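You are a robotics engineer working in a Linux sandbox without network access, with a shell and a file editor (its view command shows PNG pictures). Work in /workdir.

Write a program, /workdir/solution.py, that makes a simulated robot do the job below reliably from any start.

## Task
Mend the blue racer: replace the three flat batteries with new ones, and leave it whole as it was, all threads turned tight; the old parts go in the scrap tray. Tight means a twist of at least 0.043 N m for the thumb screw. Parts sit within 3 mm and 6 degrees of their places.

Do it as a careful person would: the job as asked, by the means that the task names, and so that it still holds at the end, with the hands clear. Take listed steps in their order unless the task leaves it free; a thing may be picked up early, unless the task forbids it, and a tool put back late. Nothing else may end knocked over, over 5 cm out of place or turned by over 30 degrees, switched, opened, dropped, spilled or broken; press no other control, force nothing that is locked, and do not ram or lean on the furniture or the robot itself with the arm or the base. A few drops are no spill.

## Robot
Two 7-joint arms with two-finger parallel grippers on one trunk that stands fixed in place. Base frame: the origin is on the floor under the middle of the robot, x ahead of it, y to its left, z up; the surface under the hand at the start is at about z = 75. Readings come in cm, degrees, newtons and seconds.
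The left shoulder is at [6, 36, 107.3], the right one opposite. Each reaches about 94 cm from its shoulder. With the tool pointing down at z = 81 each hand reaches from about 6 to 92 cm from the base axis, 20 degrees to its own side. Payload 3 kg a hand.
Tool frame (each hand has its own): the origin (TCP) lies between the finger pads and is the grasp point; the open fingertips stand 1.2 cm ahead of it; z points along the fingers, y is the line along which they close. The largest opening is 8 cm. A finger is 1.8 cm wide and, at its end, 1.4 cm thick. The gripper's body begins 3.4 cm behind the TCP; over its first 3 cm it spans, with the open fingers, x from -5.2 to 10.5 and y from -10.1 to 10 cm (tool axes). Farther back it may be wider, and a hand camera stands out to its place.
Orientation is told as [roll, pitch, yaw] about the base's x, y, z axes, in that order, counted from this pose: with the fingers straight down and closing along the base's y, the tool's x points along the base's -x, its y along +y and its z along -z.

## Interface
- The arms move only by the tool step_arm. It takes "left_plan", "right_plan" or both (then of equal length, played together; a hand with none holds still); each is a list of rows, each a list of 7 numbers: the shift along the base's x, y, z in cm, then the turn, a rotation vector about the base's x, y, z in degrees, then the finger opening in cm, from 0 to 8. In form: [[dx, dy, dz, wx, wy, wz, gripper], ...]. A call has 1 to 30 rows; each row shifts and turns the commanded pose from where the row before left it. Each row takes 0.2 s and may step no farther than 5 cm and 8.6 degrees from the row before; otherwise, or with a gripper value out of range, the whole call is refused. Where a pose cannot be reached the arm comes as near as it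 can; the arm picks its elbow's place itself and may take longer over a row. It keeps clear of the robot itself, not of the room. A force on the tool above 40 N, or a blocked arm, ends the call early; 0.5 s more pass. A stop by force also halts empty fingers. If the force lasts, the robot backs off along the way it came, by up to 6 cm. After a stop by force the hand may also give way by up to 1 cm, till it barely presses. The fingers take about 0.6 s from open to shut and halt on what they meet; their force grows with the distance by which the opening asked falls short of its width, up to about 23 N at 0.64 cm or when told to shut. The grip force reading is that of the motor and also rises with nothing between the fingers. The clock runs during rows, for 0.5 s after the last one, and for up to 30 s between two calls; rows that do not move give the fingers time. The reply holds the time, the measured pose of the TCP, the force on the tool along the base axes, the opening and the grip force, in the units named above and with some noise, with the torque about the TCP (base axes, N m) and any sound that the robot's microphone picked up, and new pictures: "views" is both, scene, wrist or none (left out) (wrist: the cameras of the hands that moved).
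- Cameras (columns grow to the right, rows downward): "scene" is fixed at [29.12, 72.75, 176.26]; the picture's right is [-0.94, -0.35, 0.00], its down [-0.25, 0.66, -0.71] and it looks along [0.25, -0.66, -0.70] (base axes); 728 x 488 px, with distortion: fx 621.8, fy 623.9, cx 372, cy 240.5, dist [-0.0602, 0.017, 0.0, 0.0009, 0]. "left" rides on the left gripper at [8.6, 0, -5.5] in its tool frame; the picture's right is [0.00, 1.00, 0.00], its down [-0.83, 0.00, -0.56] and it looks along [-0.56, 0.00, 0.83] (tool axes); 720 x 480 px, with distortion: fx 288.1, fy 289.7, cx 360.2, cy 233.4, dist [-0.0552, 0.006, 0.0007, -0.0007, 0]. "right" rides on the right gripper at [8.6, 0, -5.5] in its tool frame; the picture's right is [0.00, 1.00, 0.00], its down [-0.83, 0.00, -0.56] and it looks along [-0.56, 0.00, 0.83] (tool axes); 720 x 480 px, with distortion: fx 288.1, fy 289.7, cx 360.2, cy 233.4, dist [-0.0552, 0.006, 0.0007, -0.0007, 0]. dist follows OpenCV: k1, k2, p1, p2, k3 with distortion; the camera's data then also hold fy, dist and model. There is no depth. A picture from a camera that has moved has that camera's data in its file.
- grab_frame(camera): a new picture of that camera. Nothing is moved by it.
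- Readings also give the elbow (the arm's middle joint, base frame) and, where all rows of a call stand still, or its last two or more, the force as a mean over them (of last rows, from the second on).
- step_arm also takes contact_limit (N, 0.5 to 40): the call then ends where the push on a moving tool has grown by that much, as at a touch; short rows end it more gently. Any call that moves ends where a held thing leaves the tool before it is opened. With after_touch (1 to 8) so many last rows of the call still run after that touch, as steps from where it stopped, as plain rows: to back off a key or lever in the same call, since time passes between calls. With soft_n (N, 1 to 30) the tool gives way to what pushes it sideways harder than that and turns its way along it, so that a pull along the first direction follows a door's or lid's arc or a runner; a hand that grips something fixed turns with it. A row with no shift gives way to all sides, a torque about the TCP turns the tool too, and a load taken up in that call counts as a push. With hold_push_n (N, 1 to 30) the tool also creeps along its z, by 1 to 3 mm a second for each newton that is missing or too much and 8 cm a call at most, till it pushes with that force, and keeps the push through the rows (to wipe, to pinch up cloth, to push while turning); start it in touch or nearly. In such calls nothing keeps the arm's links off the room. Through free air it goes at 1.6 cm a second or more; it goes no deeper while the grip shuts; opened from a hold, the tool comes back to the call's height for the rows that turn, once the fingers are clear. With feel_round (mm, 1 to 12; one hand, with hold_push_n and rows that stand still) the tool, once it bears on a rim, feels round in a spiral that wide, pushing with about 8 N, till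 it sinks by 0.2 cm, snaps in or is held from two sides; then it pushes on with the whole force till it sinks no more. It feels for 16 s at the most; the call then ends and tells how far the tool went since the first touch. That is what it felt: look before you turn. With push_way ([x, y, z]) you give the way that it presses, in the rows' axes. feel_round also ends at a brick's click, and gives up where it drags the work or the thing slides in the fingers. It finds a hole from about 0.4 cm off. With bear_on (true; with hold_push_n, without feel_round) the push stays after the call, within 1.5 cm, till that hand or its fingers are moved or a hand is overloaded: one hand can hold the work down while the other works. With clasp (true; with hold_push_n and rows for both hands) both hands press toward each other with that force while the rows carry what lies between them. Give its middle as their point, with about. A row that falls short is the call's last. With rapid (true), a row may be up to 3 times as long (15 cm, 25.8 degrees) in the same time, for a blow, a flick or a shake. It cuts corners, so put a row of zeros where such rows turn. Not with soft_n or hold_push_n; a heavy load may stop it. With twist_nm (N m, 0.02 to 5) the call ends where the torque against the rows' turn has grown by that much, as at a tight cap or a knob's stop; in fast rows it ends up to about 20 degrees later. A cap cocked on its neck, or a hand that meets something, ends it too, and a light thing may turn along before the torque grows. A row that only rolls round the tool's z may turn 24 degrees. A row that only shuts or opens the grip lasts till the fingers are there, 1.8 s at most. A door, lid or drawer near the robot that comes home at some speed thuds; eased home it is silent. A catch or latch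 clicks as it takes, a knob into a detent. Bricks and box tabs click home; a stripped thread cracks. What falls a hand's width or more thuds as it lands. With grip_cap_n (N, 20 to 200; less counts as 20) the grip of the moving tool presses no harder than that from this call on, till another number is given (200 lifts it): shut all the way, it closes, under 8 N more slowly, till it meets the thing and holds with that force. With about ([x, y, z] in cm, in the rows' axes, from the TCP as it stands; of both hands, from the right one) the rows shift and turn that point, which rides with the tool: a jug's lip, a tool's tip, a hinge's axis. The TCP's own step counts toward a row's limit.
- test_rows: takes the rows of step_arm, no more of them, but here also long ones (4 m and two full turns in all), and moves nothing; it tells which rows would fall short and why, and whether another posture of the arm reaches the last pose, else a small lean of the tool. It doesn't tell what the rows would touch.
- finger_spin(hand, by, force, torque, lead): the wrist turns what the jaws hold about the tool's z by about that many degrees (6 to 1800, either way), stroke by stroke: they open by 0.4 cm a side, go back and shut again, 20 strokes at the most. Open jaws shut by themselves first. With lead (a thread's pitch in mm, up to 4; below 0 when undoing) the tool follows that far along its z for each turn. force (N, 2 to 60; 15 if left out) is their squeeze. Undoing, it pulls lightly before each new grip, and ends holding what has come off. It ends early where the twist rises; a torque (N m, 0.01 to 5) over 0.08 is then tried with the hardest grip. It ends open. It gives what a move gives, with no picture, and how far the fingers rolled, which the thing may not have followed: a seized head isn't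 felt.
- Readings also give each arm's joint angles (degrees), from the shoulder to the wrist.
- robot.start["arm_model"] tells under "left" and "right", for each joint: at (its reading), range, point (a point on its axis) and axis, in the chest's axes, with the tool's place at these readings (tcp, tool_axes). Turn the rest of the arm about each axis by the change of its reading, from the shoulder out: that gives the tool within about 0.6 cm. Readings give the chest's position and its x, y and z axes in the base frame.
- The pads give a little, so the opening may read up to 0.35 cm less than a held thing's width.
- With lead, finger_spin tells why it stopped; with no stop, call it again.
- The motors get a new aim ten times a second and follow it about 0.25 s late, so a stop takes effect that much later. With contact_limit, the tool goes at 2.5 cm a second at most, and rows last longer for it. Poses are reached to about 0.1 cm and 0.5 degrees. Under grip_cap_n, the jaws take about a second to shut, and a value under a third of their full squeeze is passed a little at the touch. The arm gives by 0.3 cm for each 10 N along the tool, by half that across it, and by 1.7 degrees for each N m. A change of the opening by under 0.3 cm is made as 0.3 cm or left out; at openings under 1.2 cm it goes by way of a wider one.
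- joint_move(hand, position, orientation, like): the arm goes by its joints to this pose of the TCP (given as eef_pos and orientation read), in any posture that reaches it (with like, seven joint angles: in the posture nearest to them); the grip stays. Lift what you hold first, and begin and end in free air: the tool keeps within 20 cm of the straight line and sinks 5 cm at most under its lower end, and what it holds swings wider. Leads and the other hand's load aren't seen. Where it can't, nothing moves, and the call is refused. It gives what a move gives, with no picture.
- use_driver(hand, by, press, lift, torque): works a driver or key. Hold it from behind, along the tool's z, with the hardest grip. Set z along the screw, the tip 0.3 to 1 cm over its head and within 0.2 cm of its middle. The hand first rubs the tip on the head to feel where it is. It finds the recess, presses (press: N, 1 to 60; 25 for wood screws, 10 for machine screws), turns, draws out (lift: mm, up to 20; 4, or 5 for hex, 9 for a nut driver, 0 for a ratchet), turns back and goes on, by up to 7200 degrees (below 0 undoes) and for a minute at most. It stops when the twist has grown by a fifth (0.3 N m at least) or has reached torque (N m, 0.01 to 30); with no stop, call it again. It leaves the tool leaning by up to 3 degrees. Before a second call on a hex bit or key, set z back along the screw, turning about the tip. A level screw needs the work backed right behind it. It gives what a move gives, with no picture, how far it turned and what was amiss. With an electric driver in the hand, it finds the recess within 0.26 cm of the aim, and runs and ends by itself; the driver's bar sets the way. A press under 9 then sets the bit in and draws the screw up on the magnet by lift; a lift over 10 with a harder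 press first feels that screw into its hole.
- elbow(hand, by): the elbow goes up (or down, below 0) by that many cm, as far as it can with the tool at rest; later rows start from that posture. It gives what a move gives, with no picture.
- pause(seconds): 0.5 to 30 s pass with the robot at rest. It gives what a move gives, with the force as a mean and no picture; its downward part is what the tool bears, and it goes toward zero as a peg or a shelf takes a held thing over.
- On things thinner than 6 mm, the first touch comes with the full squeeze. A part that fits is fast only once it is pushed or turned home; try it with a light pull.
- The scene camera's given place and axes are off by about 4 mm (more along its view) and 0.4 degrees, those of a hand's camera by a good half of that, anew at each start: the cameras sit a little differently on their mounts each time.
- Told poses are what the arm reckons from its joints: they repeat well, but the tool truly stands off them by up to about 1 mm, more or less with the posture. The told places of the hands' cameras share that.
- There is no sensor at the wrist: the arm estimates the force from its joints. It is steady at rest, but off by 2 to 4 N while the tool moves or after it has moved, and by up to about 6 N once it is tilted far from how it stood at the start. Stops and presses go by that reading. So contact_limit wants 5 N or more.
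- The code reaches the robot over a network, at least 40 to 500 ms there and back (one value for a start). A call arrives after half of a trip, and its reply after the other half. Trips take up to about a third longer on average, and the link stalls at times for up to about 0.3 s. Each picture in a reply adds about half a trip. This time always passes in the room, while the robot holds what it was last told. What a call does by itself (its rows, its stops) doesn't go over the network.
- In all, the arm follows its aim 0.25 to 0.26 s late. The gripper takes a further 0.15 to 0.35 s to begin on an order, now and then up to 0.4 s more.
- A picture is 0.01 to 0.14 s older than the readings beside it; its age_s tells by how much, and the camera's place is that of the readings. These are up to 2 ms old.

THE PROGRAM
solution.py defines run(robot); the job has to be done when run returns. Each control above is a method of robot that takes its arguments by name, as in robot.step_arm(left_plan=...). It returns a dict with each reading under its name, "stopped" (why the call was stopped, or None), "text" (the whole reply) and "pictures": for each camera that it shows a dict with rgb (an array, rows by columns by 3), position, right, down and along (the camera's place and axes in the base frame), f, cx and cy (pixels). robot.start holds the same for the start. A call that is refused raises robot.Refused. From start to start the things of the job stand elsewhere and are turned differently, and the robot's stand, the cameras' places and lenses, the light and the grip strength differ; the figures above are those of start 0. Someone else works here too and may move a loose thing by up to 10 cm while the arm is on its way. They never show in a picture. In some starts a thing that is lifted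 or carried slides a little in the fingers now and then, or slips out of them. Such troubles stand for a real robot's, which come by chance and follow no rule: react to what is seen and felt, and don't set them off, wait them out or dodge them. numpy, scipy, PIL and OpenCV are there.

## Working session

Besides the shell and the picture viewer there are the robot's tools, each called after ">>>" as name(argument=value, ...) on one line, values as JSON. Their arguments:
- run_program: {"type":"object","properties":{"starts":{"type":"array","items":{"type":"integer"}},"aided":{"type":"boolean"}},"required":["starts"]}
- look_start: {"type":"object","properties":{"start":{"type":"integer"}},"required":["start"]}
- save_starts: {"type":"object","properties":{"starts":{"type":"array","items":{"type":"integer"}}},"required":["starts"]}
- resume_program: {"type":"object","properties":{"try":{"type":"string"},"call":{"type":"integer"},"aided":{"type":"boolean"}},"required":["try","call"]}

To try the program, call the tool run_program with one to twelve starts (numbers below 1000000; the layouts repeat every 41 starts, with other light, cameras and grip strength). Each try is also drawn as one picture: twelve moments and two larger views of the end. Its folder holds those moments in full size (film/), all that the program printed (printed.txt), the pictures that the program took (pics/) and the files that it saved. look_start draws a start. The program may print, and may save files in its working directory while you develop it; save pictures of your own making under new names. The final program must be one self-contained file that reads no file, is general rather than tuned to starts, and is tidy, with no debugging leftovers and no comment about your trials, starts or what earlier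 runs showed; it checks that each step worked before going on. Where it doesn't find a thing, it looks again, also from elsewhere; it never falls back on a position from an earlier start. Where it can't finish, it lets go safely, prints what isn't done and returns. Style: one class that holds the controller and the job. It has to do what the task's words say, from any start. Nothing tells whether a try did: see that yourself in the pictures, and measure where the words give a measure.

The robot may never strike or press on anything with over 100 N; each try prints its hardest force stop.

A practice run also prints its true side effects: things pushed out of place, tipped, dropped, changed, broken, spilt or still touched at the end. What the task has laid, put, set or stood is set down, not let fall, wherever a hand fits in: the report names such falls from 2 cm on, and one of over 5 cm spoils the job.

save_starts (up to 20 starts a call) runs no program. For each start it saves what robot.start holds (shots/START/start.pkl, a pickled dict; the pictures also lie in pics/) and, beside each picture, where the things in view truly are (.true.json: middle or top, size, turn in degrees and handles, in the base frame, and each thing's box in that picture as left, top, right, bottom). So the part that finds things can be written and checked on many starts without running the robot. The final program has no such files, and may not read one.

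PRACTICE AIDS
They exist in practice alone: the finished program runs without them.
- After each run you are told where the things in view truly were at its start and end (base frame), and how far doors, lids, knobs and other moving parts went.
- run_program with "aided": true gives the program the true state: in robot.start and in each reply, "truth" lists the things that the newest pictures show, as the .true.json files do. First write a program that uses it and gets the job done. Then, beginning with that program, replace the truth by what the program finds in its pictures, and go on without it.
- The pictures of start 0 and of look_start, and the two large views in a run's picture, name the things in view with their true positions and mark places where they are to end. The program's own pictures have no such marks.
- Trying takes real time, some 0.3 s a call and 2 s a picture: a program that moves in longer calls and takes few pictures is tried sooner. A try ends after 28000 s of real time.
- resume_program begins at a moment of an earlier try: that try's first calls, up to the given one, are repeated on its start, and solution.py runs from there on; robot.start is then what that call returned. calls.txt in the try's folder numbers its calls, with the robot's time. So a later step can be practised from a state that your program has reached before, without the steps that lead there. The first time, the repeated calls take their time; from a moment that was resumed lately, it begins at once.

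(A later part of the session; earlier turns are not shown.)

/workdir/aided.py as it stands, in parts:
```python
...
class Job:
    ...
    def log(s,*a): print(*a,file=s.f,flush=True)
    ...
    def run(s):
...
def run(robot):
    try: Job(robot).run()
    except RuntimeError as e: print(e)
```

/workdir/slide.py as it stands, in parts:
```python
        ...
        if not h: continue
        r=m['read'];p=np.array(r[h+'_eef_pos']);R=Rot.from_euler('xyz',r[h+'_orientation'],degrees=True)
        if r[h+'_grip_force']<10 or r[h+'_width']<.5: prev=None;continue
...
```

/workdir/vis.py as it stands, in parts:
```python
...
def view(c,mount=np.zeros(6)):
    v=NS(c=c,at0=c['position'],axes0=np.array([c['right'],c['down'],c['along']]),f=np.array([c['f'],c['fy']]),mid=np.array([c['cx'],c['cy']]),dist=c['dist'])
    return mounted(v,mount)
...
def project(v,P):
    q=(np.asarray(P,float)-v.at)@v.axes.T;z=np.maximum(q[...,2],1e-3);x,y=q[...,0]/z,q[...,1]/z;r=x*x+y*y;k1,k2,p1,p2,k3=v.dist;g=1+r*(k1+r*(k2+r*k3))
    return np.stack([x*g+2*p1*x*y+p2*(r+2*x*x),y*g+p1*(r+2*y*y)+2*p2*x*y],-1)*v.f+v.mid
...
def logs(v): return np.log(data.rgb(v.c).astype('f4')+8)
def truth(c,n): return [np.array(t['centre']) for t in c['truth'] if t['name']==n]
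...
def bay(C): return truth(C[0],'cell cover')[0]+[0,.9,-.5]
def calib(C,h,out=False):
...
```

View /workdir/v/a.png

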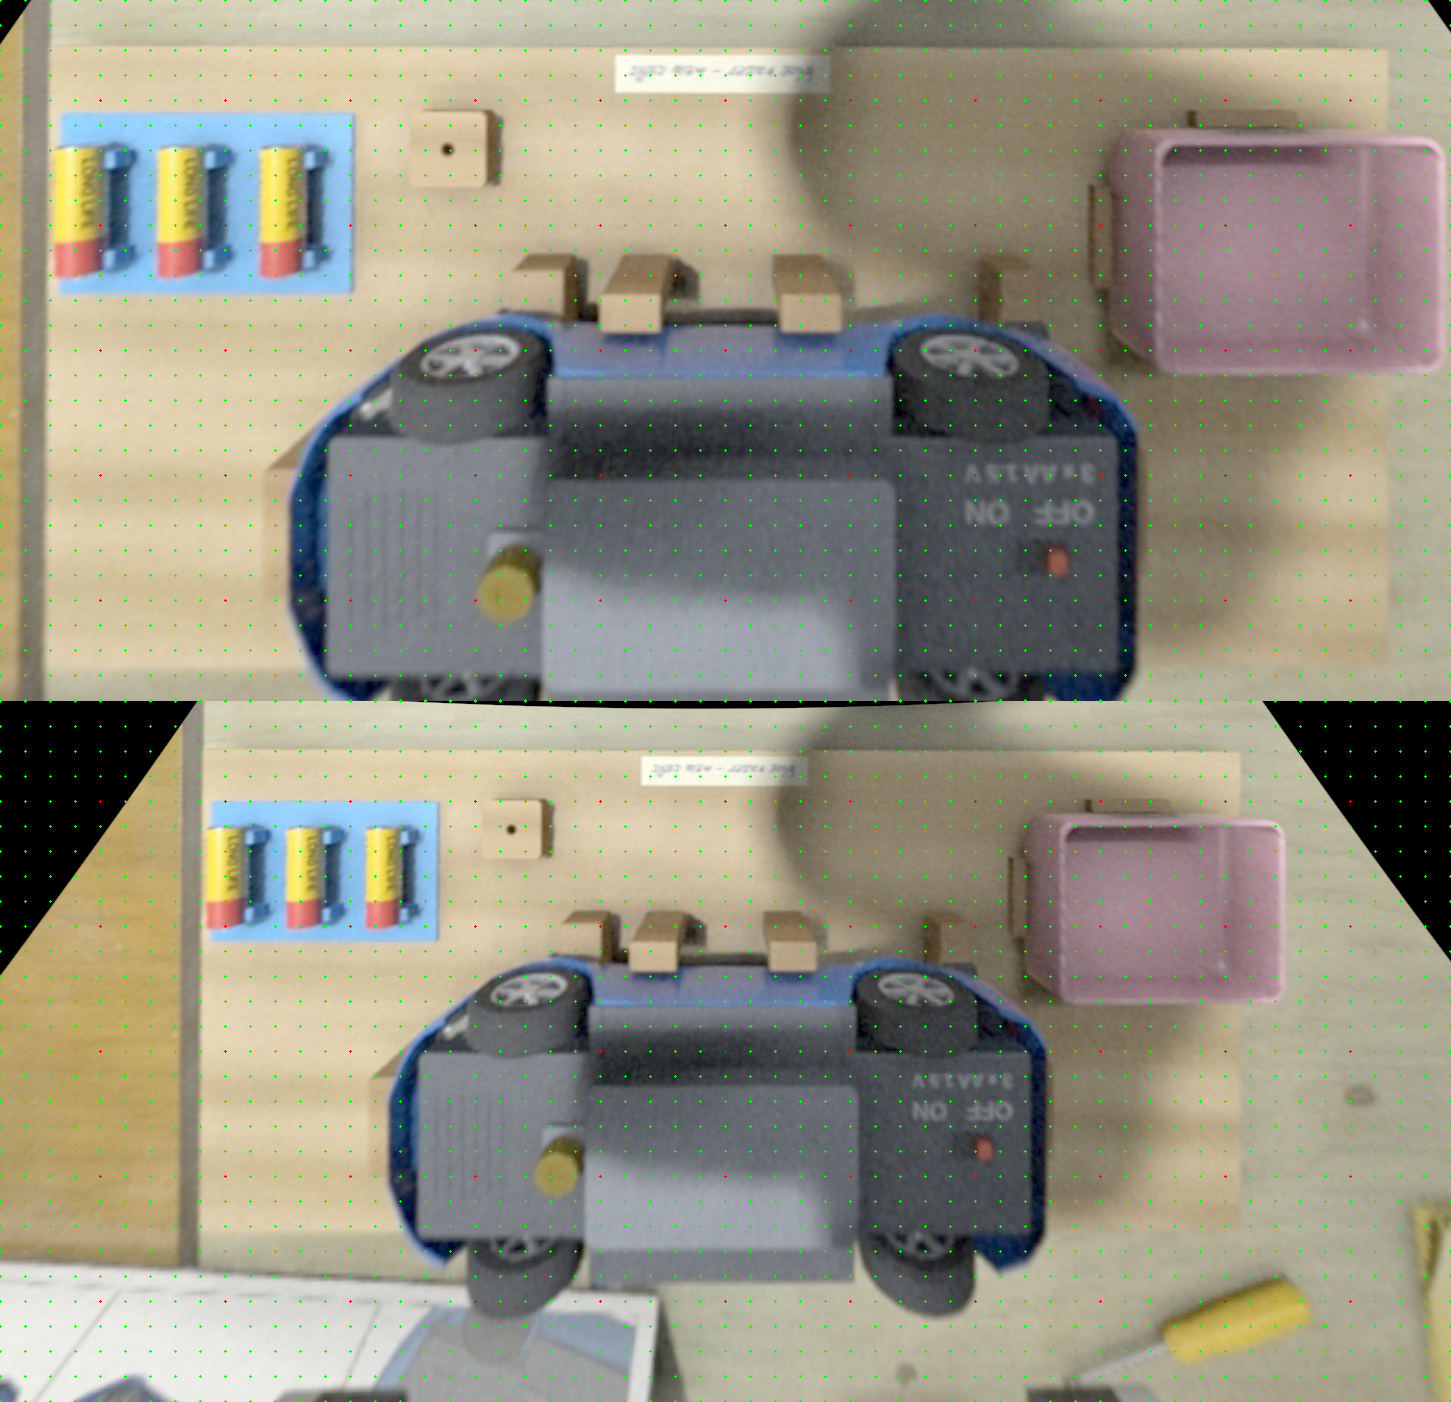

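```bash
cd /workdir && cat > fitlib.py <<'E'
from vis import *
WARM,ORANGE,RED,PINK,LIGHT=np.array([[.5,.5,-1],[1,0,-1],[1,-1,0],[1,-2,1],[.33,.34,.33]],'f4')
def pose(at=(0,0,0),yaw=0,tilt=0):
    T=np.eye(4);T[:3,:3]=Rot.from_euler('yz',[tilt,yaw],degrees=True).as_matrix();T[:3,3]=at;return T
def place(T,P): return np.asarray(P,float)@T[:3,:3].T+T[:3,3]
def nudge(T,d):
    S=np.eye(4);S[:3,:3]=Rot.from_rotvec(d[3:6],degrees=True).as_matrix();S[:3,3]=d[:3];return T@S
def slab(hx,hy,z0,z1,r=0,at=(0,0)):
    a=np.radians(np.arange(0,91,15));q=np.c_[hx-r+r*np.cos(a),hy-r+r*np.sin(a)]
    return np.unique(np.array([[*(p*s+at),z] for s in([1,1],[1,-1],[-1,1],[-1,-1]) for p in q for z in(z0,z1)]).round(4),axis=0)
def box(x,y,z): return np.array([[a,b,c] for a in x for b in y for c in z],float)
def toolpose(c):
    h=c['name'];T=np.eye(4);T[:3,:3]=Rot.from_euler('xyz',c['read'][h+'_orientation'],degrees=True).as_matrix();T[:3,3]=c['read'][h+'_eef_pos'];return T
def fingers(w):
    return [np.r_[box((-x0,x0),(s*(w/2+a0),s*(w/2+b0)),(z0,)),box((-x1,x1),(s*(w/2+a1),s*(w/2+b1)),(z1,))] for s in(1,-1) for (x0,a0,b0,z0),(x1,a1,b1,z1) in(((.9,0,1.45,-1.2),(.9,0,1.5,.9)),((.9,.2,1.5,.7),(1.1,.9,3.3,3.6)))]
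def ready(c,m):
    v=view(c,m);v.log=cv2.GaussianBlur(logs(v),(0,0),.7);v.free=np.ones(v.log.shape[:2],'u1');v.tool=toolpose(c)
    for P in fingers(c['read'][c['name']+'_width']): cv2.fillConvexPoly(v.free,cv2.convexHull(project(v,place(v.tool,P)).round().astype('i4')),0)
    v.free[445:]=0;v.free=cv2.erode(v.free,np.ones((7,7),'u1'));return v
def sample(im,uv):
    uv=np.clip(uv,-9,9999).astype('f4');return cv2.remap(im,uv.reshape(-1,uv.shape[-2],2),None,cv2.INTER_LINEAR).reshape(uv.shape[:-1]+im.shape[2:])
def outline(v,T,P,n=72):
    q=(place(T,P)-v.at)@v.axes.T
    if q[:,2].min()<1: return None
    flat=q[:,:2]/q[:,2:];k=cv2.convexHull(flat.astype('f4'),returnPoints=False)[:,0];k=np.r_[k,k[0]]
    s=np.r_[0,np.cumsum(np.linalg.norm(np.diff(flat[k],axis=0),axis=1))];t=(np.arange(n)+.5)/n*s[-1]
    Q,Q2=[np.stack([np.interp(u,s,P[k,i]) for i in range(3)],1) for u in(t,t+s[-1]*1e-3)]
    uv=project(v,place(T,Q));N=(project(v,place(T,Q2))-uv)[:,::-1]*[1,-1];N/=np.linalg.norm(N,axis=1)[:,None]+1e-12
    J=np.stack([(project(v,place(nudge(T,d),Q))-uv)*100 for d in np.eye(6)*.01],-1)
    seen=sample(v.free,uv)>0
    return (uv[seen],N[seen],J[seen]) if seen.sum()>5 else None
def fit(views,parts,T,slack,span=0,contrast=.2):
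    slack=np.maximum(slack,1e-4);pairs=[(v,P,v.log@w) for v in views for P,w in parts]
    def edges(T): return [(*o,E) for v,P,E in pairs for o in[outline(v,T,P)] if o]
    found=edges(T)
    if not found: return NS(T=T,match=0,grow=0,n=0)
    if span:
        t=np.linspace(-span,span,2*int(min(span/.07,22))+1);D=np.stack(np.meshgrid(t,t),-1).reshape(-1,2);score=0
        for uv,N,J,E in found:
            c=uv+np.einsum('nij,dj->dni',J[...,:2],D);score=score+np.tanh((sample(E,c-2.5*N)-sample(E,c+2.5*N))/contrast/2).sum(1)
        T=nudge(T,np.r_[D[score.argmax()],0,0,0,0])
    x=np.zeros(7);sig=np.r_[slack,.7]
    for reach in(7,5,4,3,3,3):
        found=edges(nudge(T,x))
        if not found: return NS(T=T,match=0,grow=0,n=0)
        A,b,w=[],[],[];t=np.arange(-reach-1.5,reach+1.6,.25)
        for uv,N,J,E in found:
            p=sample(E,uv[:,None]+N[:,None]*(t+x[6])[:,None]);g=p[:,:-12]-p[:,12:];u=t[6:-6]
            k=(g*np.exp(-.5*(u/reach)**2)).argmax(1);top=g[np.arange(len(k)),k]
            m=np.clip(g-.6*top[:,None],0,None)*(abs(u-u[k,None])<2.1)
            A.append(np.c_[np.einsum('ni,nij->nj',N,J),np.ones(len(N))]);b.append((m*u).sum(1)/(m.sum(1)+1e-9));w.append(np.clip(top/contrast-.3,0,1))
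        A,b,w=map(np.concatenate,(A,b,w));d=np.zeros(7)
        for i in range(4):
            W=w/(1+((b-A@d)/(reach/4))**2)**2/4
            d=np.linalg.solve(A.T*W@A+np.diag(sig**-2.),A.T*W@b-x/sig**2)
        x+=d
    e=b-A@d
    return NS(T=nudge(T,x),match=float(np.mean((w>.3)&(abs(e)<1.3))),grow=x[6],n=len(b),cost=float(np.mean(w*np.exp(-e**2/2/.7**2))))
def yaw_of(T): return np.degrees(np.arctan2(T[1,0],T[0,0]))
def draw(v,parts,T,half=70,zoom=3,at=None):
    c=project(v,T[:3,3] if at is None else at).round().astype(int);im=(255*(data.rgb(v.c)/255.)**.55).astype('u1')[:,:,::-1].copy()
    e=cv2.Canny(v.free*255,50,100)>0;im[e]=(255,0,255)
    M=np.array([[zoom,0,(half-c[0])*zoom],[0,zoom,(half-c[1])*zoom]],float);im=cv2.warpAffine(im,M,(2*half*zoom,)*2,flags=cv2.INTER_CUBIC)
    for P,w in parts:
        o=outline(v,T,P)
        if o:
            for p in o[0]: cv2.circle(im,tuple(((p-c+half)*zoom).round().astype(int).tolist()),1,(0,255,0),-1)
    return im
def sheet(ims,cols,f='v/a.png'):
    ims=ims+[0*ims[0]]*(-len(ims)%cols);cv2.imwrite(f,np.vstack([np.hstack(ims[i:i+cols]) for i in range(0,len(ims),cols)]))
np.set_printoptions(suppress=True,linewidth=200,precision=2)
E
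cat > t2.py <<'E'
from fitlib import *
C=data.run('runs/026_start11');m=calib(C,'left');B=bay(C)
head=[(slab(.8,.8,-.8,0,.8),WARM)];ims=[]
sw=[(slab(.35,.25,0,.35),RED)]
for c in C[3:14]:
    v=ready(c,m);f=fit([v],head,pose(B+[0,-5.9,1.4]),[1,1,0,0,0,0],.5);print(c['tag'][:40],f.T[:3,3]-B,f.match,round(f.grow,2),end='  ');ims.append(draw(v,head,f.T,40,4))
    f=fit([v],sw,pose(B+[0,10,0]),[1,1,0,0,0,0],.8);print(f.T[:3,3]-B,f.match,round(f.grow,2))
    if len(ims)<12: ims.append(draw(v,sw,f.T,20,8))
sheet(ims[:15],5)
E
python3 t2.py
```

```text
cal[72.3, 12.0, 97.1, 0.0, 0.0] [ 0.05 -5.97  1.4 ] 1.0 -0.83  [ 0.04  9.78 -0.  ] 1.0 -0.05
cal[77.3, 10.0, 90.1, 60.0, 0.0] [-0.09 -5.99  1.4 ] 0.9305555555555556 -1.01  [-0.02  9.69 -0.  ] 0.9861111111111112 -0.43
cal[77.3, 10.0, 90.1, 0.0, 0.0] [ 0.02 -5.91  1.4 ] 0.9166666666666666 -0.07  [-0.03  9.73 -0.  ] 0.9861111111111112 -0.78
cal[76.3, 9.0, 90.1, -90.0, 0.0] [ 0.07 -5.93  1.4 ] 0.7916666666666666 -1.04  [ 0. 10.  0.] 0 0
cal[76.3, 12.0, 90.1, -180.0, 0.0] [ 0.13 -5.94  1.4 ] 0.7916666666666666 -0.66  [ 0.01  9.72 -0.  ] 0.8888888888888888 -0.82
thumb screw[78.3, 6.1, 88.6, -211.47, 0. [ 0.01 -6.08  1.4 ] 0.8472222222222222 0.31  [ 0.06  9.68 -0.  ] 1.0 -0.72
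thumb screw[78.3, 6.1, 86.7, -211.47, 0. [ 0.1  -6.11  1.4 ] 0.7916666666666666 -0.41  [ 0.05  9.65 -0.  ] 0.9166666666666666 -0.94
thumb screw[78.3, 6.1, 85.55, 76.53, 0.0 [-0.04 -6.09  1.4 ] 0.9302325581395349 -0.38  [ 0. 10.  0.] 0 0
thumb screw[78.3, 6.1, 85.55, 76.53, 0.0 [ 0.06 -5.63  1.4 ] 0.9473684210526315 0.38  [ 0. 10.  0.] 0 0
thumb screw[78.3, 6.1, 87.05, 76.53, 0.0 [ 0.62 -5.17  1.4 ] 0.22950819672131148 0.06  [ 0. 10.  0.] 0 0
thumb screw[66.9, 1.55, 88.6, 0.0, 0.0] [ 0.  -5.9  1.4] 0 0  [-0.23  9.6  -0.  ] 1.0 -0.67
```

View /workdir/v/a.png

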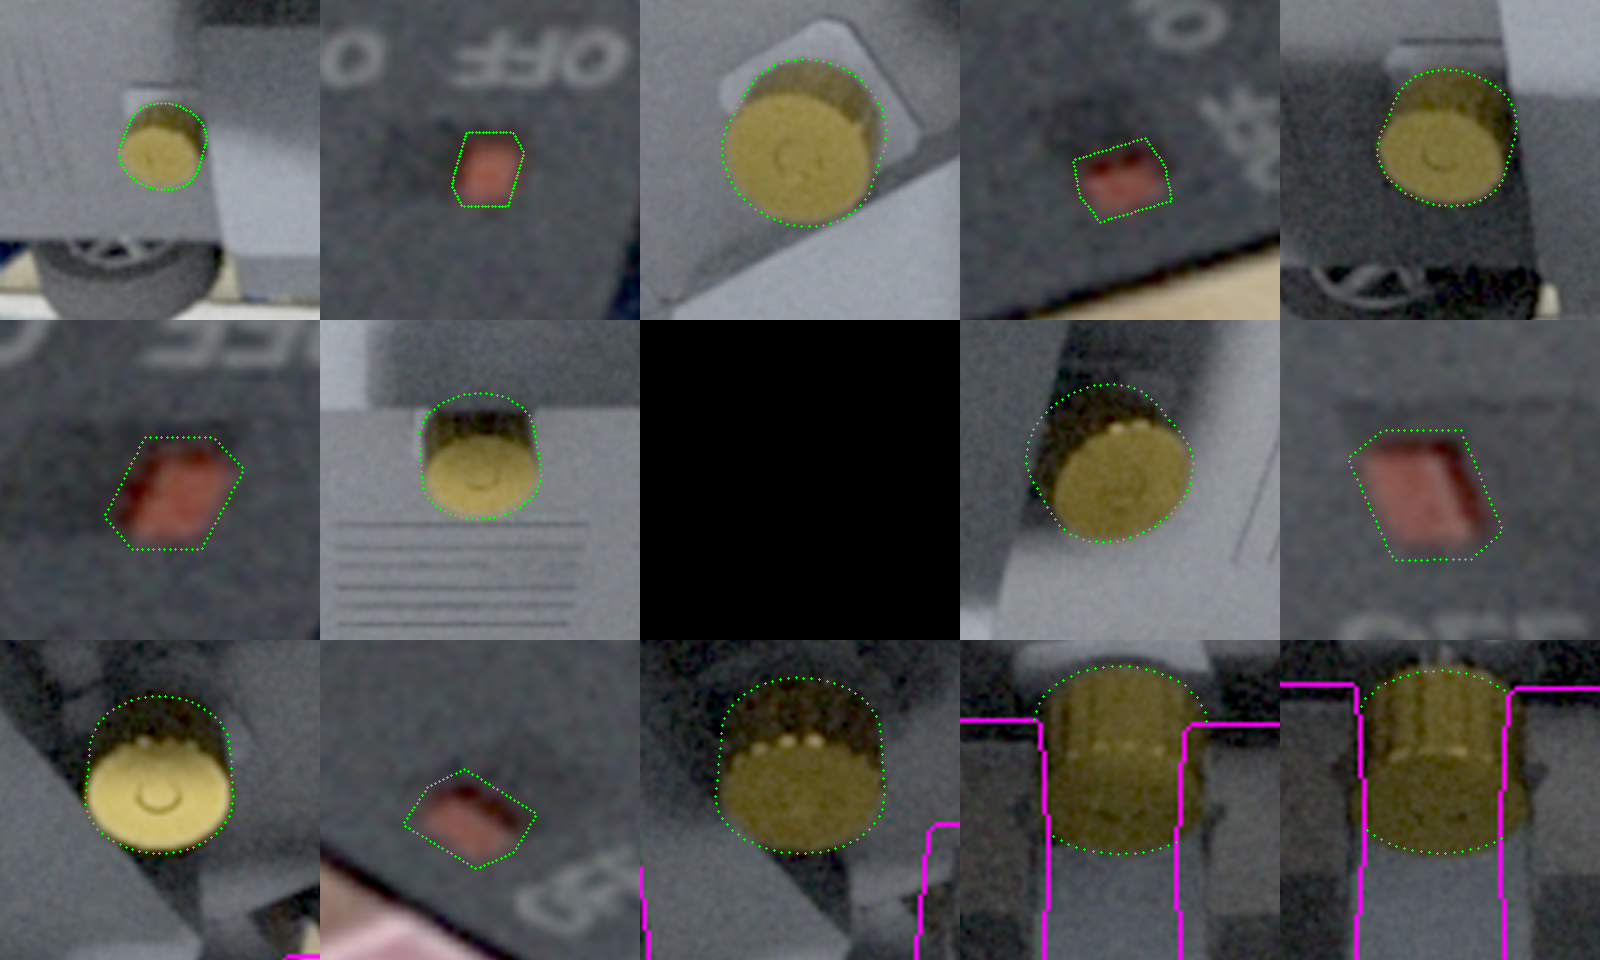

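```bash
cd /workdir && cat > t3.py <<'E'
from fitlib import *
import pickle
RUNS=['026_start11','026_start15','026_start18','026_start8','023_start4','023_start2','026_start17','026_start13','023_start3','023_start5']
def each(runs=RUNS):
    for r in runs:
        C=data.run('runs/'+r);h=C[3]['name'];yield r,C,h,calib(C,h),bay(C)
if __name__=='__main__':
    S=[(r,B,[ready(c,m) for c in C[3:10]]) for r,C,h,m,B in each(RUNS[:7])]
    for rad,ht in((.8,.8),(.78,.7),(.78,.8),(.78,.9),(.78,1.0),(.75,.8),(.75,.9)):
        o=[]
        for r,B,V in S:
            head=[(slab(rad,rad,-ht,0,rad),WARM)]
            f=fit(V,head,pose(B+[0,-5.9,1.4]),[1,1,1,0,0,0],.3)
            e=np.array([fit([v],head,f.T,[1,1,0,0,0,0]).T[:2,3]-f.T[:2,3] for v in V])
            o.append([*(f.T[:3,3]-B),f.grow,f.cost,np.sqrt((e**2).mean())*10])
        print(rad,ht,np.mean(o,0),np.std(o,0)[:3])
    print(np.array(o))
    for a,b,ht in((.35,.25,.35),(.3,.2,.3),(.3,.2,.2),(.25,.2,.25),(.25,.175,.3)):
        o=[]
        for r,B,V in S:
            sw=[(slab(a,b,-ht,0),RED)]
            f=fit(V[:3]+V[4:5],sw,pose(B+[0,9.7,.3]),[1,1,1,0,0,0],.3)
            o.append([*(f.T[:3,3]-B),f.grow,f.cost])
        print(a,b,ht,np.mean(o,0),np.std(o,0)[:3])
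E
time python3 t3.py
```

```text
0.8 0.8 [ 0.03 -5.88  1.36 -0.78  0.58  0.42] [0.02 0.06 0.03]
0.78 0.7 [ 0.03 -5.89  1.33 -0.29  0.57  0.48] [0.02 0.06 0.02]
0.78 0.8 [ 0.03 -5.88  1.36 -0.49  0.58  0.44] [0.02 0.06 0.03]
0.78 0.9 [ 0.04 -5.88  1.39 -0.77  0.58  0.46] [0.03 0.06 0.02]
0.78 1.0 [ 0.04 -5.88  1.43 -1.01  0.54  0.61] [0.03 0.05 0.03]
0.75 0.8 [ 0.03 -5.88  1.35 -0.04  0.58  0.5 ] [0.02 0.06 0.03]
0.75 0.9 [ 0.04 -5.88  1.39 -0.31  0.57  0.46] [0.03 0.06 0.02]
[[ 0.07 -5.99  1.34 -0.22  0.5   0.6 ]
 [ 0.02 -5.88  1.38 -0.31  0.56  0.42]
 [-0.01 -5.92  1.36 -0.47  0.57  0.5 ]
 [ 0.05 -5.8   1.42 -0.42  0.53  0.54]
 [ 0.04 -5.85  1.41 -0.33  0.61  0.41]
 [ 0.06 -5.83  1.4  -0.13  0.63  0.38]
 [ 0.02 -5.87  1.39 -0.3   0.61  0.34]]
0.35 0.25 0.35 [-0.02  9.9   0.36 -0.54  0.73] [0.03 0.11 0.02]
0.3 0.2 0.3 [-0.02  9.9   0.34  0.33  0.79] [0.03 0.09 0.03]
0.3 0.2 0.2 [-0.03  9.9   0.29  0.75  0.78] [0.03 0.09 0.03]
0.25 0.2 0.25 [-0.02  9.9   0.32  0.93  0.82] [0.03 0.09 0.04]
0.25 0.175 0.3 [-0.02  9.9   0.35  0.88  0.78] [0.04 0.09 0.04]
real	0m7.222s
user	0m6.945s
sys	0m0.400s
```

```bash
cd /workdir && cat > t4.py <<'E'
from t3 import *
def rod(r,x0,x1): return slab(r,r,x0,x1,r)[:,[2,0,1]]
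ims=[]
for r,C,h,m,B in each(RUNS[:4]+RUNS[6:8]):
    V=[ready(c,m) for c in C[3:10]]
    a=fit(V,[(slab(.77,.77,-.85,0,.77),WARM)],pose(B+[0,-5.9,1.4]),[1,1,0,0,0,0],.3).T[:3,3];b=fit(V[:3]+V[4:5],[(slab(.3,.22,-.33,0),RED)],pose(B+[0,9.8,.34]),[1,1,0,0,0,0],.3).T[:3,3]
    print(r,'screw-switch',b-a)
    mine=[c for c in C if c['name']==h]
    V=[ready(c,m) for c in mine if c['tag'].startswith('fresh') and c['read'][h+'_eef_pos'][2]>87 and abs(c['read'][h+'_eef_pos'][0]-B[0])<1][:2]+[ready(c,m) for c in mine if c['tag'].startswith('flat') and c['read'][h+'_eef_pos'][2]>86][-2:]
    if len(V)>3:
        for y,x in((-2.5,1.2),(0,-1.2),(2.5,1.2)):
            sq=[(slab(.42,.42,0,0),RED)];f=fit(V,sq,pose(B+[x,y,-.85]),[.5,.5,0,0,0,0],.6);print('   plus',f.T[:3,3]-B,round(f.grow,2),round(f.match,2),end='')
        print()
        if len(ims)<1: ims.append(draw(V[1],sq,f.T,130,2,B))
    V=[ready(c,m) for c in mine if c['tag'].startswith('cell cover') and truth(c,'cell cover') and truth(c,'cell cover')[0][2]<77.2 and c['read'][h+'_width']>7]
    if V:
        t=[t for t in V[0].c['truth'] if t['name']=='cell cover'][0];cov=[(slab(2.95,4.95,0,1.08,.4),-ORANGE)];p=np.array(t['centre'])+[0,.9,-.5]
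        for v in V:
            f=fit([v],cov,pose(p),[.5,.5,0,0,0,3],.5);print('   cover',f.T[:3,3]-p,round(yaw_of(f.T),1),t['yaw'],round(f.grow,2),round(f.match,2),end='')
        print()
        if len(ims)<3: ims+=[draw(V[1],cov,f.T,130,2),draw(V[2],cov,f.T,130,2)]
    V=[ready(c,m) for c in mine if c['tag'].startswith('fresh') and c['read'][h+'_eef_pos'][2]<82 and c['read'][h+'_width']>6]
    for v in V:
        p=min(truth(v.c,'fresh battery'),key=lambda q:np.linalg.norm(q-v.tool[:3,3]));cell=[(rod(.7,-2.5,2.4),ORANGE)]
        f=fit([v],cell,pose(p),[.5,.5,0,0,0,3],.5);print('   cell',f.T[:3,3]-p,round(yaw_of(f.T),1),round(f.grow,2),round(f.match,2),end='')
    print()
    if V and len(ims)<4: ims.append(draw(v,cell,f.T,65,4))
    V=[ready(c,m) for c in mine if c['tag'].startswith('scrap')][:2]+[ready(C[3],m)]
    for v in V:
        p=truth(C[3],'scrap tray') or truth(V[0].c,'scrap tray') or [B+[-7.8,20.7,-5.2]];tray=[(np.r_[slab(4.25,5.25,1.5,1.5,.8),slab(4.1,5.1,-1.5,-1.5,.8)],PINK)]
        f=fit([v],tray,pose(p[0]),[.5,.5,0,0,0,3],.5);print('   tray',f.T[:3,3]-p[0],round(yaw_of(f.T),1),round(f.grow,2),round(f.match,2),end='')
        if len(ims)<6: ims.append(draw(v,tray,f.T,130,2))
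    print()
sheet(ims[:6],3)
E
time python3 t4.py
```

```text
026_start11 screw-switch [-0.06 15.7  -1.06]
   plus [ 1.77 -2.49 -0.85] 0.71 0.39   plus [-0.95  0.   -0.85] 1.66 0.46   plus [ 1.73  2.52 -0.85] 0.01 0.28
   cover [ 0.09 -0.08 -0.  ] -0.4 -90.0 -0.4 0.81   cover [ 0.1  -0.21 -0.  ] -0.1 -90.0 -0.15 0.94   cover [ 0.11 -0.07 -0.  ] -0.2 -90.0 -0.54 0.79
   cell [ 0.21 -0.11 -0.  ] 0.1 -0.55 0.67   cell [ 0.12 -0.15 -0.  ] -0.1 -0.95 0.88   cell [ 0.21 -0.07 -0.  ] -1.3 -0.77 0.79
   tray [-0.04 -0.08 -0.  ] -0.1 -0.55 0.75   tray [-0.03 -0.   -0.  ] -0.9 -0.54 0.65   tray [ 0.08 -0.44 -0.  ] -0.1 -0.26 0.76
026_start15 screw-switch [-0.06 15.78 -1.06]
   plus [ 1.66 -2.42 -0.85] 0.87 0.44   plus [-0.92  0.04 -0.85] 1.46 0.39   plus [ 1.16  2.52 -0.85] 1.34 0.46
   cover [ 0.01 -0.05 -0.  ] 0.5 -90.0 -0.36 0.89   cover [ 0.   -0.11 -0.  ] 0.6 -90.0 -0.15 0.96   cover [-0.03 -0.04 -0.  ] 0.4 -90.0 -0.41 0.78
   cell [ 0.09 -0.06 -0.  ] 0.7 -0.56 0.74   cell [ 0.07 -0.03 -0.  ] 0.1 -0.83 0.86   cell [ 0.09 -0.07 -0.  ] 0.2 -0.59 0.75
   tray [-0.11 -0.04 -0.  ] 0.1 -0.42 0.79   tray [-0.1   0.02 -0.  ] -0.9 -0.05 0.62   tray [-0.07 -0.18 -0.  ] 0.2 -0.17 0.83
026_start18 screw-switch [-0.06 15.75 -1.06]

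   tray [-0.07 -0.3  -0.  ] 0.3 -0.37 0.81
026_start8 screw-switch [-0.03 15.75 -1.06]
   plus [ 1.13 -2.46 -0.85] 1.99 0.76   plus [-0.97 -0.03 -0.85] 1.99 0.57   plus [ 1.16  2.51 -0.85] 0.85 0.4
   cover [ 0.06  0.05 -0.  ] 0.0 -90.0 -0.68 0.79   cover [ 0.03  0.01 -0.  ] 0.2 -90.0 -0.29 0.97   cover [ 0.05  0.06 -0.  ] 0.1 -90.0 -0.74 0.89
   cell [ 0.13 -0.01 -0.  ] 0.6 -0.58 0.71   cell [-0.03  0.02 -0.  ] 0.2 -0.81 0.89   cell [ 0.13 -0.02 -0.  ] 0.2 -0.55 0.68
   tray [ 0.02  0.03 -0.  ] 0.2 -0.62 0.85   tray [-0.01 -0.04 -0.  ] 0.1 -0.25 0.5   tray [-0.01 -0.18 -0.  ] 0.3 -0.2 0.81
026_start17 screw-switch [ 0.01 15.9  -1.06]
   plus [ 1.56 -2.39 -0.85] 0.31 0.36   plus [-0.53  0.14 -0.85] 0.19 0.28   plus [ 0.86  2.   -0.85] -0.49 0.18
   cover [0.07 0.07 0.  ] -0.5 -91.0 0.1 0.92   cover [ 0.08  0.17 -0.  ] -0.5 -91.0 0.1 0.93   cover [0.08 0.08 0.  ] -0.5 -91.0 0.12 0.89
   cell [ 0.01  0.06 -0.  ] 0.6 -0.44 0.93   cell [ 0.07 -0.04 -0.  ] -0.4 0.01 0.88   cell [-0.    0.07 -0.  ] 0.3 0.01 0.86
   tray [-0.1   0.09  0.  ] -0.3 0.15 0.78   tray [-0.04  0.07  0.  ] 0.1 0.46 0.75   tray [-0.01  0.09 -0.  ] 0.1 -0.13 0.89
026_start13 screw-switch [ 0.   15.92 -1.06]
   plus [ 1.18 -2.51 -0.85] 0.75 0.44   plus [-0.92 -0.01 -0.85] 0.9 0.41   plus [ 0.97  2.28 -0.85] 0.2 0.3
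   cover [-0.02  0.13  0.  ] -0.0 -90.0 0.4 0.9   cover [ 0.    0.11 -0.  ] 0.1 -90.0 -0.07 0.94   cover [-0.05 -0.   -0.  ] -0.1 -90.0 -0.49 0.93
   cell [ 0.05 -0.05 -0.  ] -0.5 -0.55 0.93   cell [-0.   -0.03 -0.  ] 0.1 -0.38 0.94   cell [ 0.05 -0.02 -0.  ] 0.1 -0.48 0.89
   tray [-0.1   0.01 -0.  ] -0.3 -0.18 0.83   tray [-0.02  0.08  0.  ] -0.1 0.5 0.75   tray [-0.05 -0.19 -0.  ] 0.0 -0.12 0.83
real	0m5.172s
user	0m5.093s
sys	0m0.245s
```

View /workdir/v/a.png

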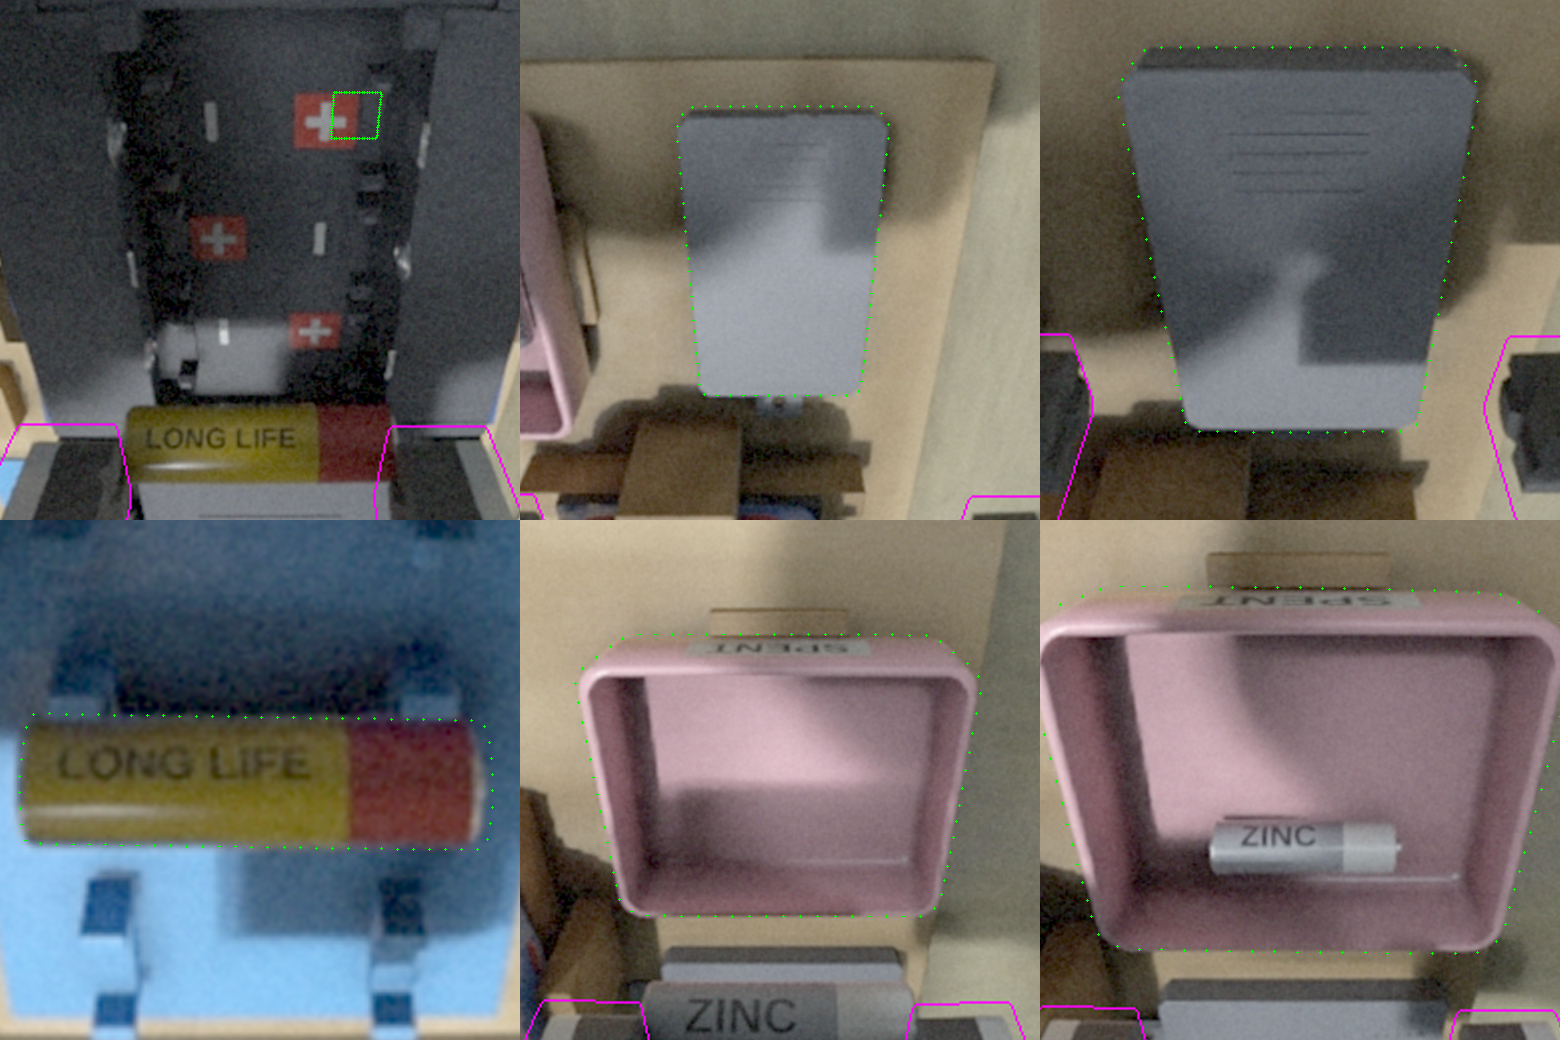

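```bash
cd /workdir && cat > t5.py <<'E'
from t3 import *
def rod(r,x0,x1): return slab(r,r,x0,x1,r)[:,[2,0,1]]
ims=[]
for r,C,h,m,B in each(['026_start11','026_start15','026_start8','026_start17','026_start13','023_start3']):
    mine=[c for c in C if c['name']==h];P=lambda c:np.array(c['read'][h+'_eef_pos'])
    V=[ready(c,m) for c in mine if c['tag'].startswith('fresh') and P(c)[2]>87 and abs(P(c)[0]-B[0])<1]
    print(r,end=' ')
    for y,x in((-2.5,1.05),(0,-1.05),(2.5,1.05)):
        sq=[(slab(.53,.53,0,0),RED)];U=[v for v in V if fit([v],sq,pose(B+[x,y,-.85]),[.2,.2,0,0,0,0],.3).match>.7]
        f=fit(U,sq,pose(B+[x,y,-.85]),[.5,.5,.5,0,0,0],.3);print('plus',len(U),f.T[:3,3]-B,round(f.grow,2),round(f.match,2),end=' ')
    print()
    disc=[(slab(.25,.25,0,0,.25),-LIGHT)]
    for name,V,z in(('tab',[ready(c,m) for c in mine if (c['tag'].startswith('cell cover') and P(c)[2]>87 and abs(P(c)[1]-B[1])<1 and c['read'][h+'_width']>7) or (c['tag'].startswith('thumb') and 87<P(c)[2]<89 and abs(P(c)[0]-B[0])<1 and c['read'][h+'_width']<2)],.3),
                    ('chassis',[ready(c,m) for c in mine if c['tag'][:4] in('flat','fres') and P(c)[2]>86 and abs(P(c)[0]-B[0])<1],0)):
        U=[v for v in V if fit([v],disc,pose(B+[0,-5.9,z]),[.2,.2,0,0,0,0],.4).match>.75]
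        f=fit(U,disc,pose(B+[0,-5.9,z]),[.5,.5,.5,0,0,0],.3);print('   ',name,len(U),len(V),f.T[:3,3]-B,round(f.grow,2),round(f.match,2),end=' ')
        if name=='tab' and len(ims)<10: ims+=[draw(v,disc,f.T,45,4) for v in V[:5]]
    print()
sheet(ims[:10],5)
E
python3 t5.py; grep -h spin runs/026*/log.txt | cut -c1-420 | sed 's/F \[.*\] w/w/' | head -8; for d in runs/026*; do echo -n "$(grep -c 'went since' $d/log.txt) "; done
```

```text
026_start11 plus 2 [ 1.19 -2.47 -0.8 ] 0.69 1.0 plus 8 [-0.96 -0.12 -0.98] 0.45 0.74 plus 5 [ 1.16  2.35 -1.01] 0.44 0.81 
    tab 3 5 [-0.17 -6.09  0.36] -0.27 0.82     chassis 14 15 [ 0.05 -5.98 -0.05] -0.62 0.69 
026_start15 plus 2 [ 1.07 -2.4  -0.71] 0.74 1.0 plus 7 [-1.   -0.04 -0.88] 0.65 0.97 plus 5 [ 1.09  2.42 -0.95] 0.57 0.95 
    tab 3 4 [ 0.05 -5.91  0.29] -0.13 0.85     chassis 13 15 [ 0.03 -5.88  0.  ] -0.65 0.97 
026_start8 plus 2 [ 1.05 -2.33 -0.66] 0.38 0.99 plus 7 [-1.   -0.01 -0.88] 0.55 0.95 plus 5 [ 1.09  2.36 -1.1 ] 0.57 0.91 
    tab 3 4 [ 0.03 -5.9   0.37] -0.05 0.77     chassis 14 15 [ 0.08 -5.83 -0.02] -0.61 0.91 
026_start17 plus 2 [ 0.99 -2.59 -0.71] 0.71 1.0 plus 4 [-1.07 -0.06 -0.74] 0.74 1.0 plus 5 [ 1.03  2.38 -0.69] 0.78 1.0 
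    tab 4 4 [-0.04 -5.87  0.26] -0.38 0.86     chassis 14 15 [-0.04 -5.87  0.03] -0.86 0.87 
026_start13 plus 2 [ 1.12 -2.37 -0.76] 0.49 1.0 plus 6 [-0.96  0.14 -0.73] 0.53 0.88 plus 8 [ 1.14  2.54 -0.87] 0.76 0.93 
    tab 5 5 [ 0.03 -5.89  0.2 ] -0.09 0.9     chassis 12 15 [ 0.04 -5.94  0.01] -0.58 0.85 
023_start3 plus 2 [ 1.1  -2.55 -0.86] 0.77 1.0 plus 4 [-0.96 -0.36 -0.48] 0.48 0.84 plus 5 [ 1.09  2.19 -0.51] 0.56 0.79 
    tab 4 4 [ 0.05 -5.93  0.29] -0.13 0.81     chassis 14 15 [ 0.01 -5.96  0.07] -0.78 0.78 
c197 420.2 l spin [78.28, 5.98, 85.48] [0.0, 0.4, -111.1] w 2.49 0.1 j7 -82.4 the twist at the wrist rose to the torque asked for ['fingers rolled: 407.0', 'strokes: 4', 'stopped: the twist at the wrist rose to the torque asked for']
c210 467.0 l spin [63.19, 1.06, 85.45] [0.5, -0.3, -171.5] w 2.49 0.0 j7 -122.8 the twist at the wrist rose to the torque asked for ['fingers rolled: 442.0', 'strokes: 4', 'stopped: the twist at the wrist rose to the torque asked for']
c198 448.5 r spin [78.24, -13.95, 85.43] [0.1, -1.0, 2.4] w 2.47 0.1 j7 15.3 the twist at the wrist rose to the torque asked for ['fingers rolled: 432.0', 'strokes: 4', 'stopped: the twist at the wrist rose to the torque asked for']
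c193 444.0 l spin [78.31, 6.09, 85.51] [0.0, 0.1, -159.6] w 2.5 0.2 j7 -128.2 the twist at the wrist rose to the torque asked for ['fingers rolled: 464.0', 'strokes: 6', 'stopped: the twist at the wrist rose to the torque asked for']
c213 482.0 l spin [63.2, -3.91, 85.48] [-0.1, 0.4, -142.5] w 2.48 0.1 j7 -93.0 the twist at the wrist rose to the torque asked for ['fingers rolled: 442.0', 'strokes: 4', 'stopped: the twist at the wrist rose to the torque asked for']
c189 499.1 r spin [68.26, -8.99, 85.38] [0.1, 0.3, 19.6] w 2.49 0.0 j7 6.3 the twist at the wrist rose to the torque asked for ['fingers rolled: 408.0', 'strokes: 4', 'stopped: the twist at the wrist rose to the torque asked for']
c192 416.2 l spin [73.29, 1.06, 85.38] [0.1, 0.1, -93.4] w 2.48 0.1 j7 -59.0 the twist at the wrist rose to the torque asked for ['fingers rolled: 166.0', 'strokes: 5', 'stopped: the twist at the wrist rose to the torque asked for']
c199 476.7 r spin [78.3, -8.92, 85.44] [0.1, 0.1, 56.0] w 2.5 0.1 j7 -31.8 the twist at the wrist rose to the torque asked for ['fingers rolled: 333.0', 'strokes: 4', 'stopped: the twist at the wrist rose to the torque asked for']
2 0 0 0 0 1 0 1 1 2 
```

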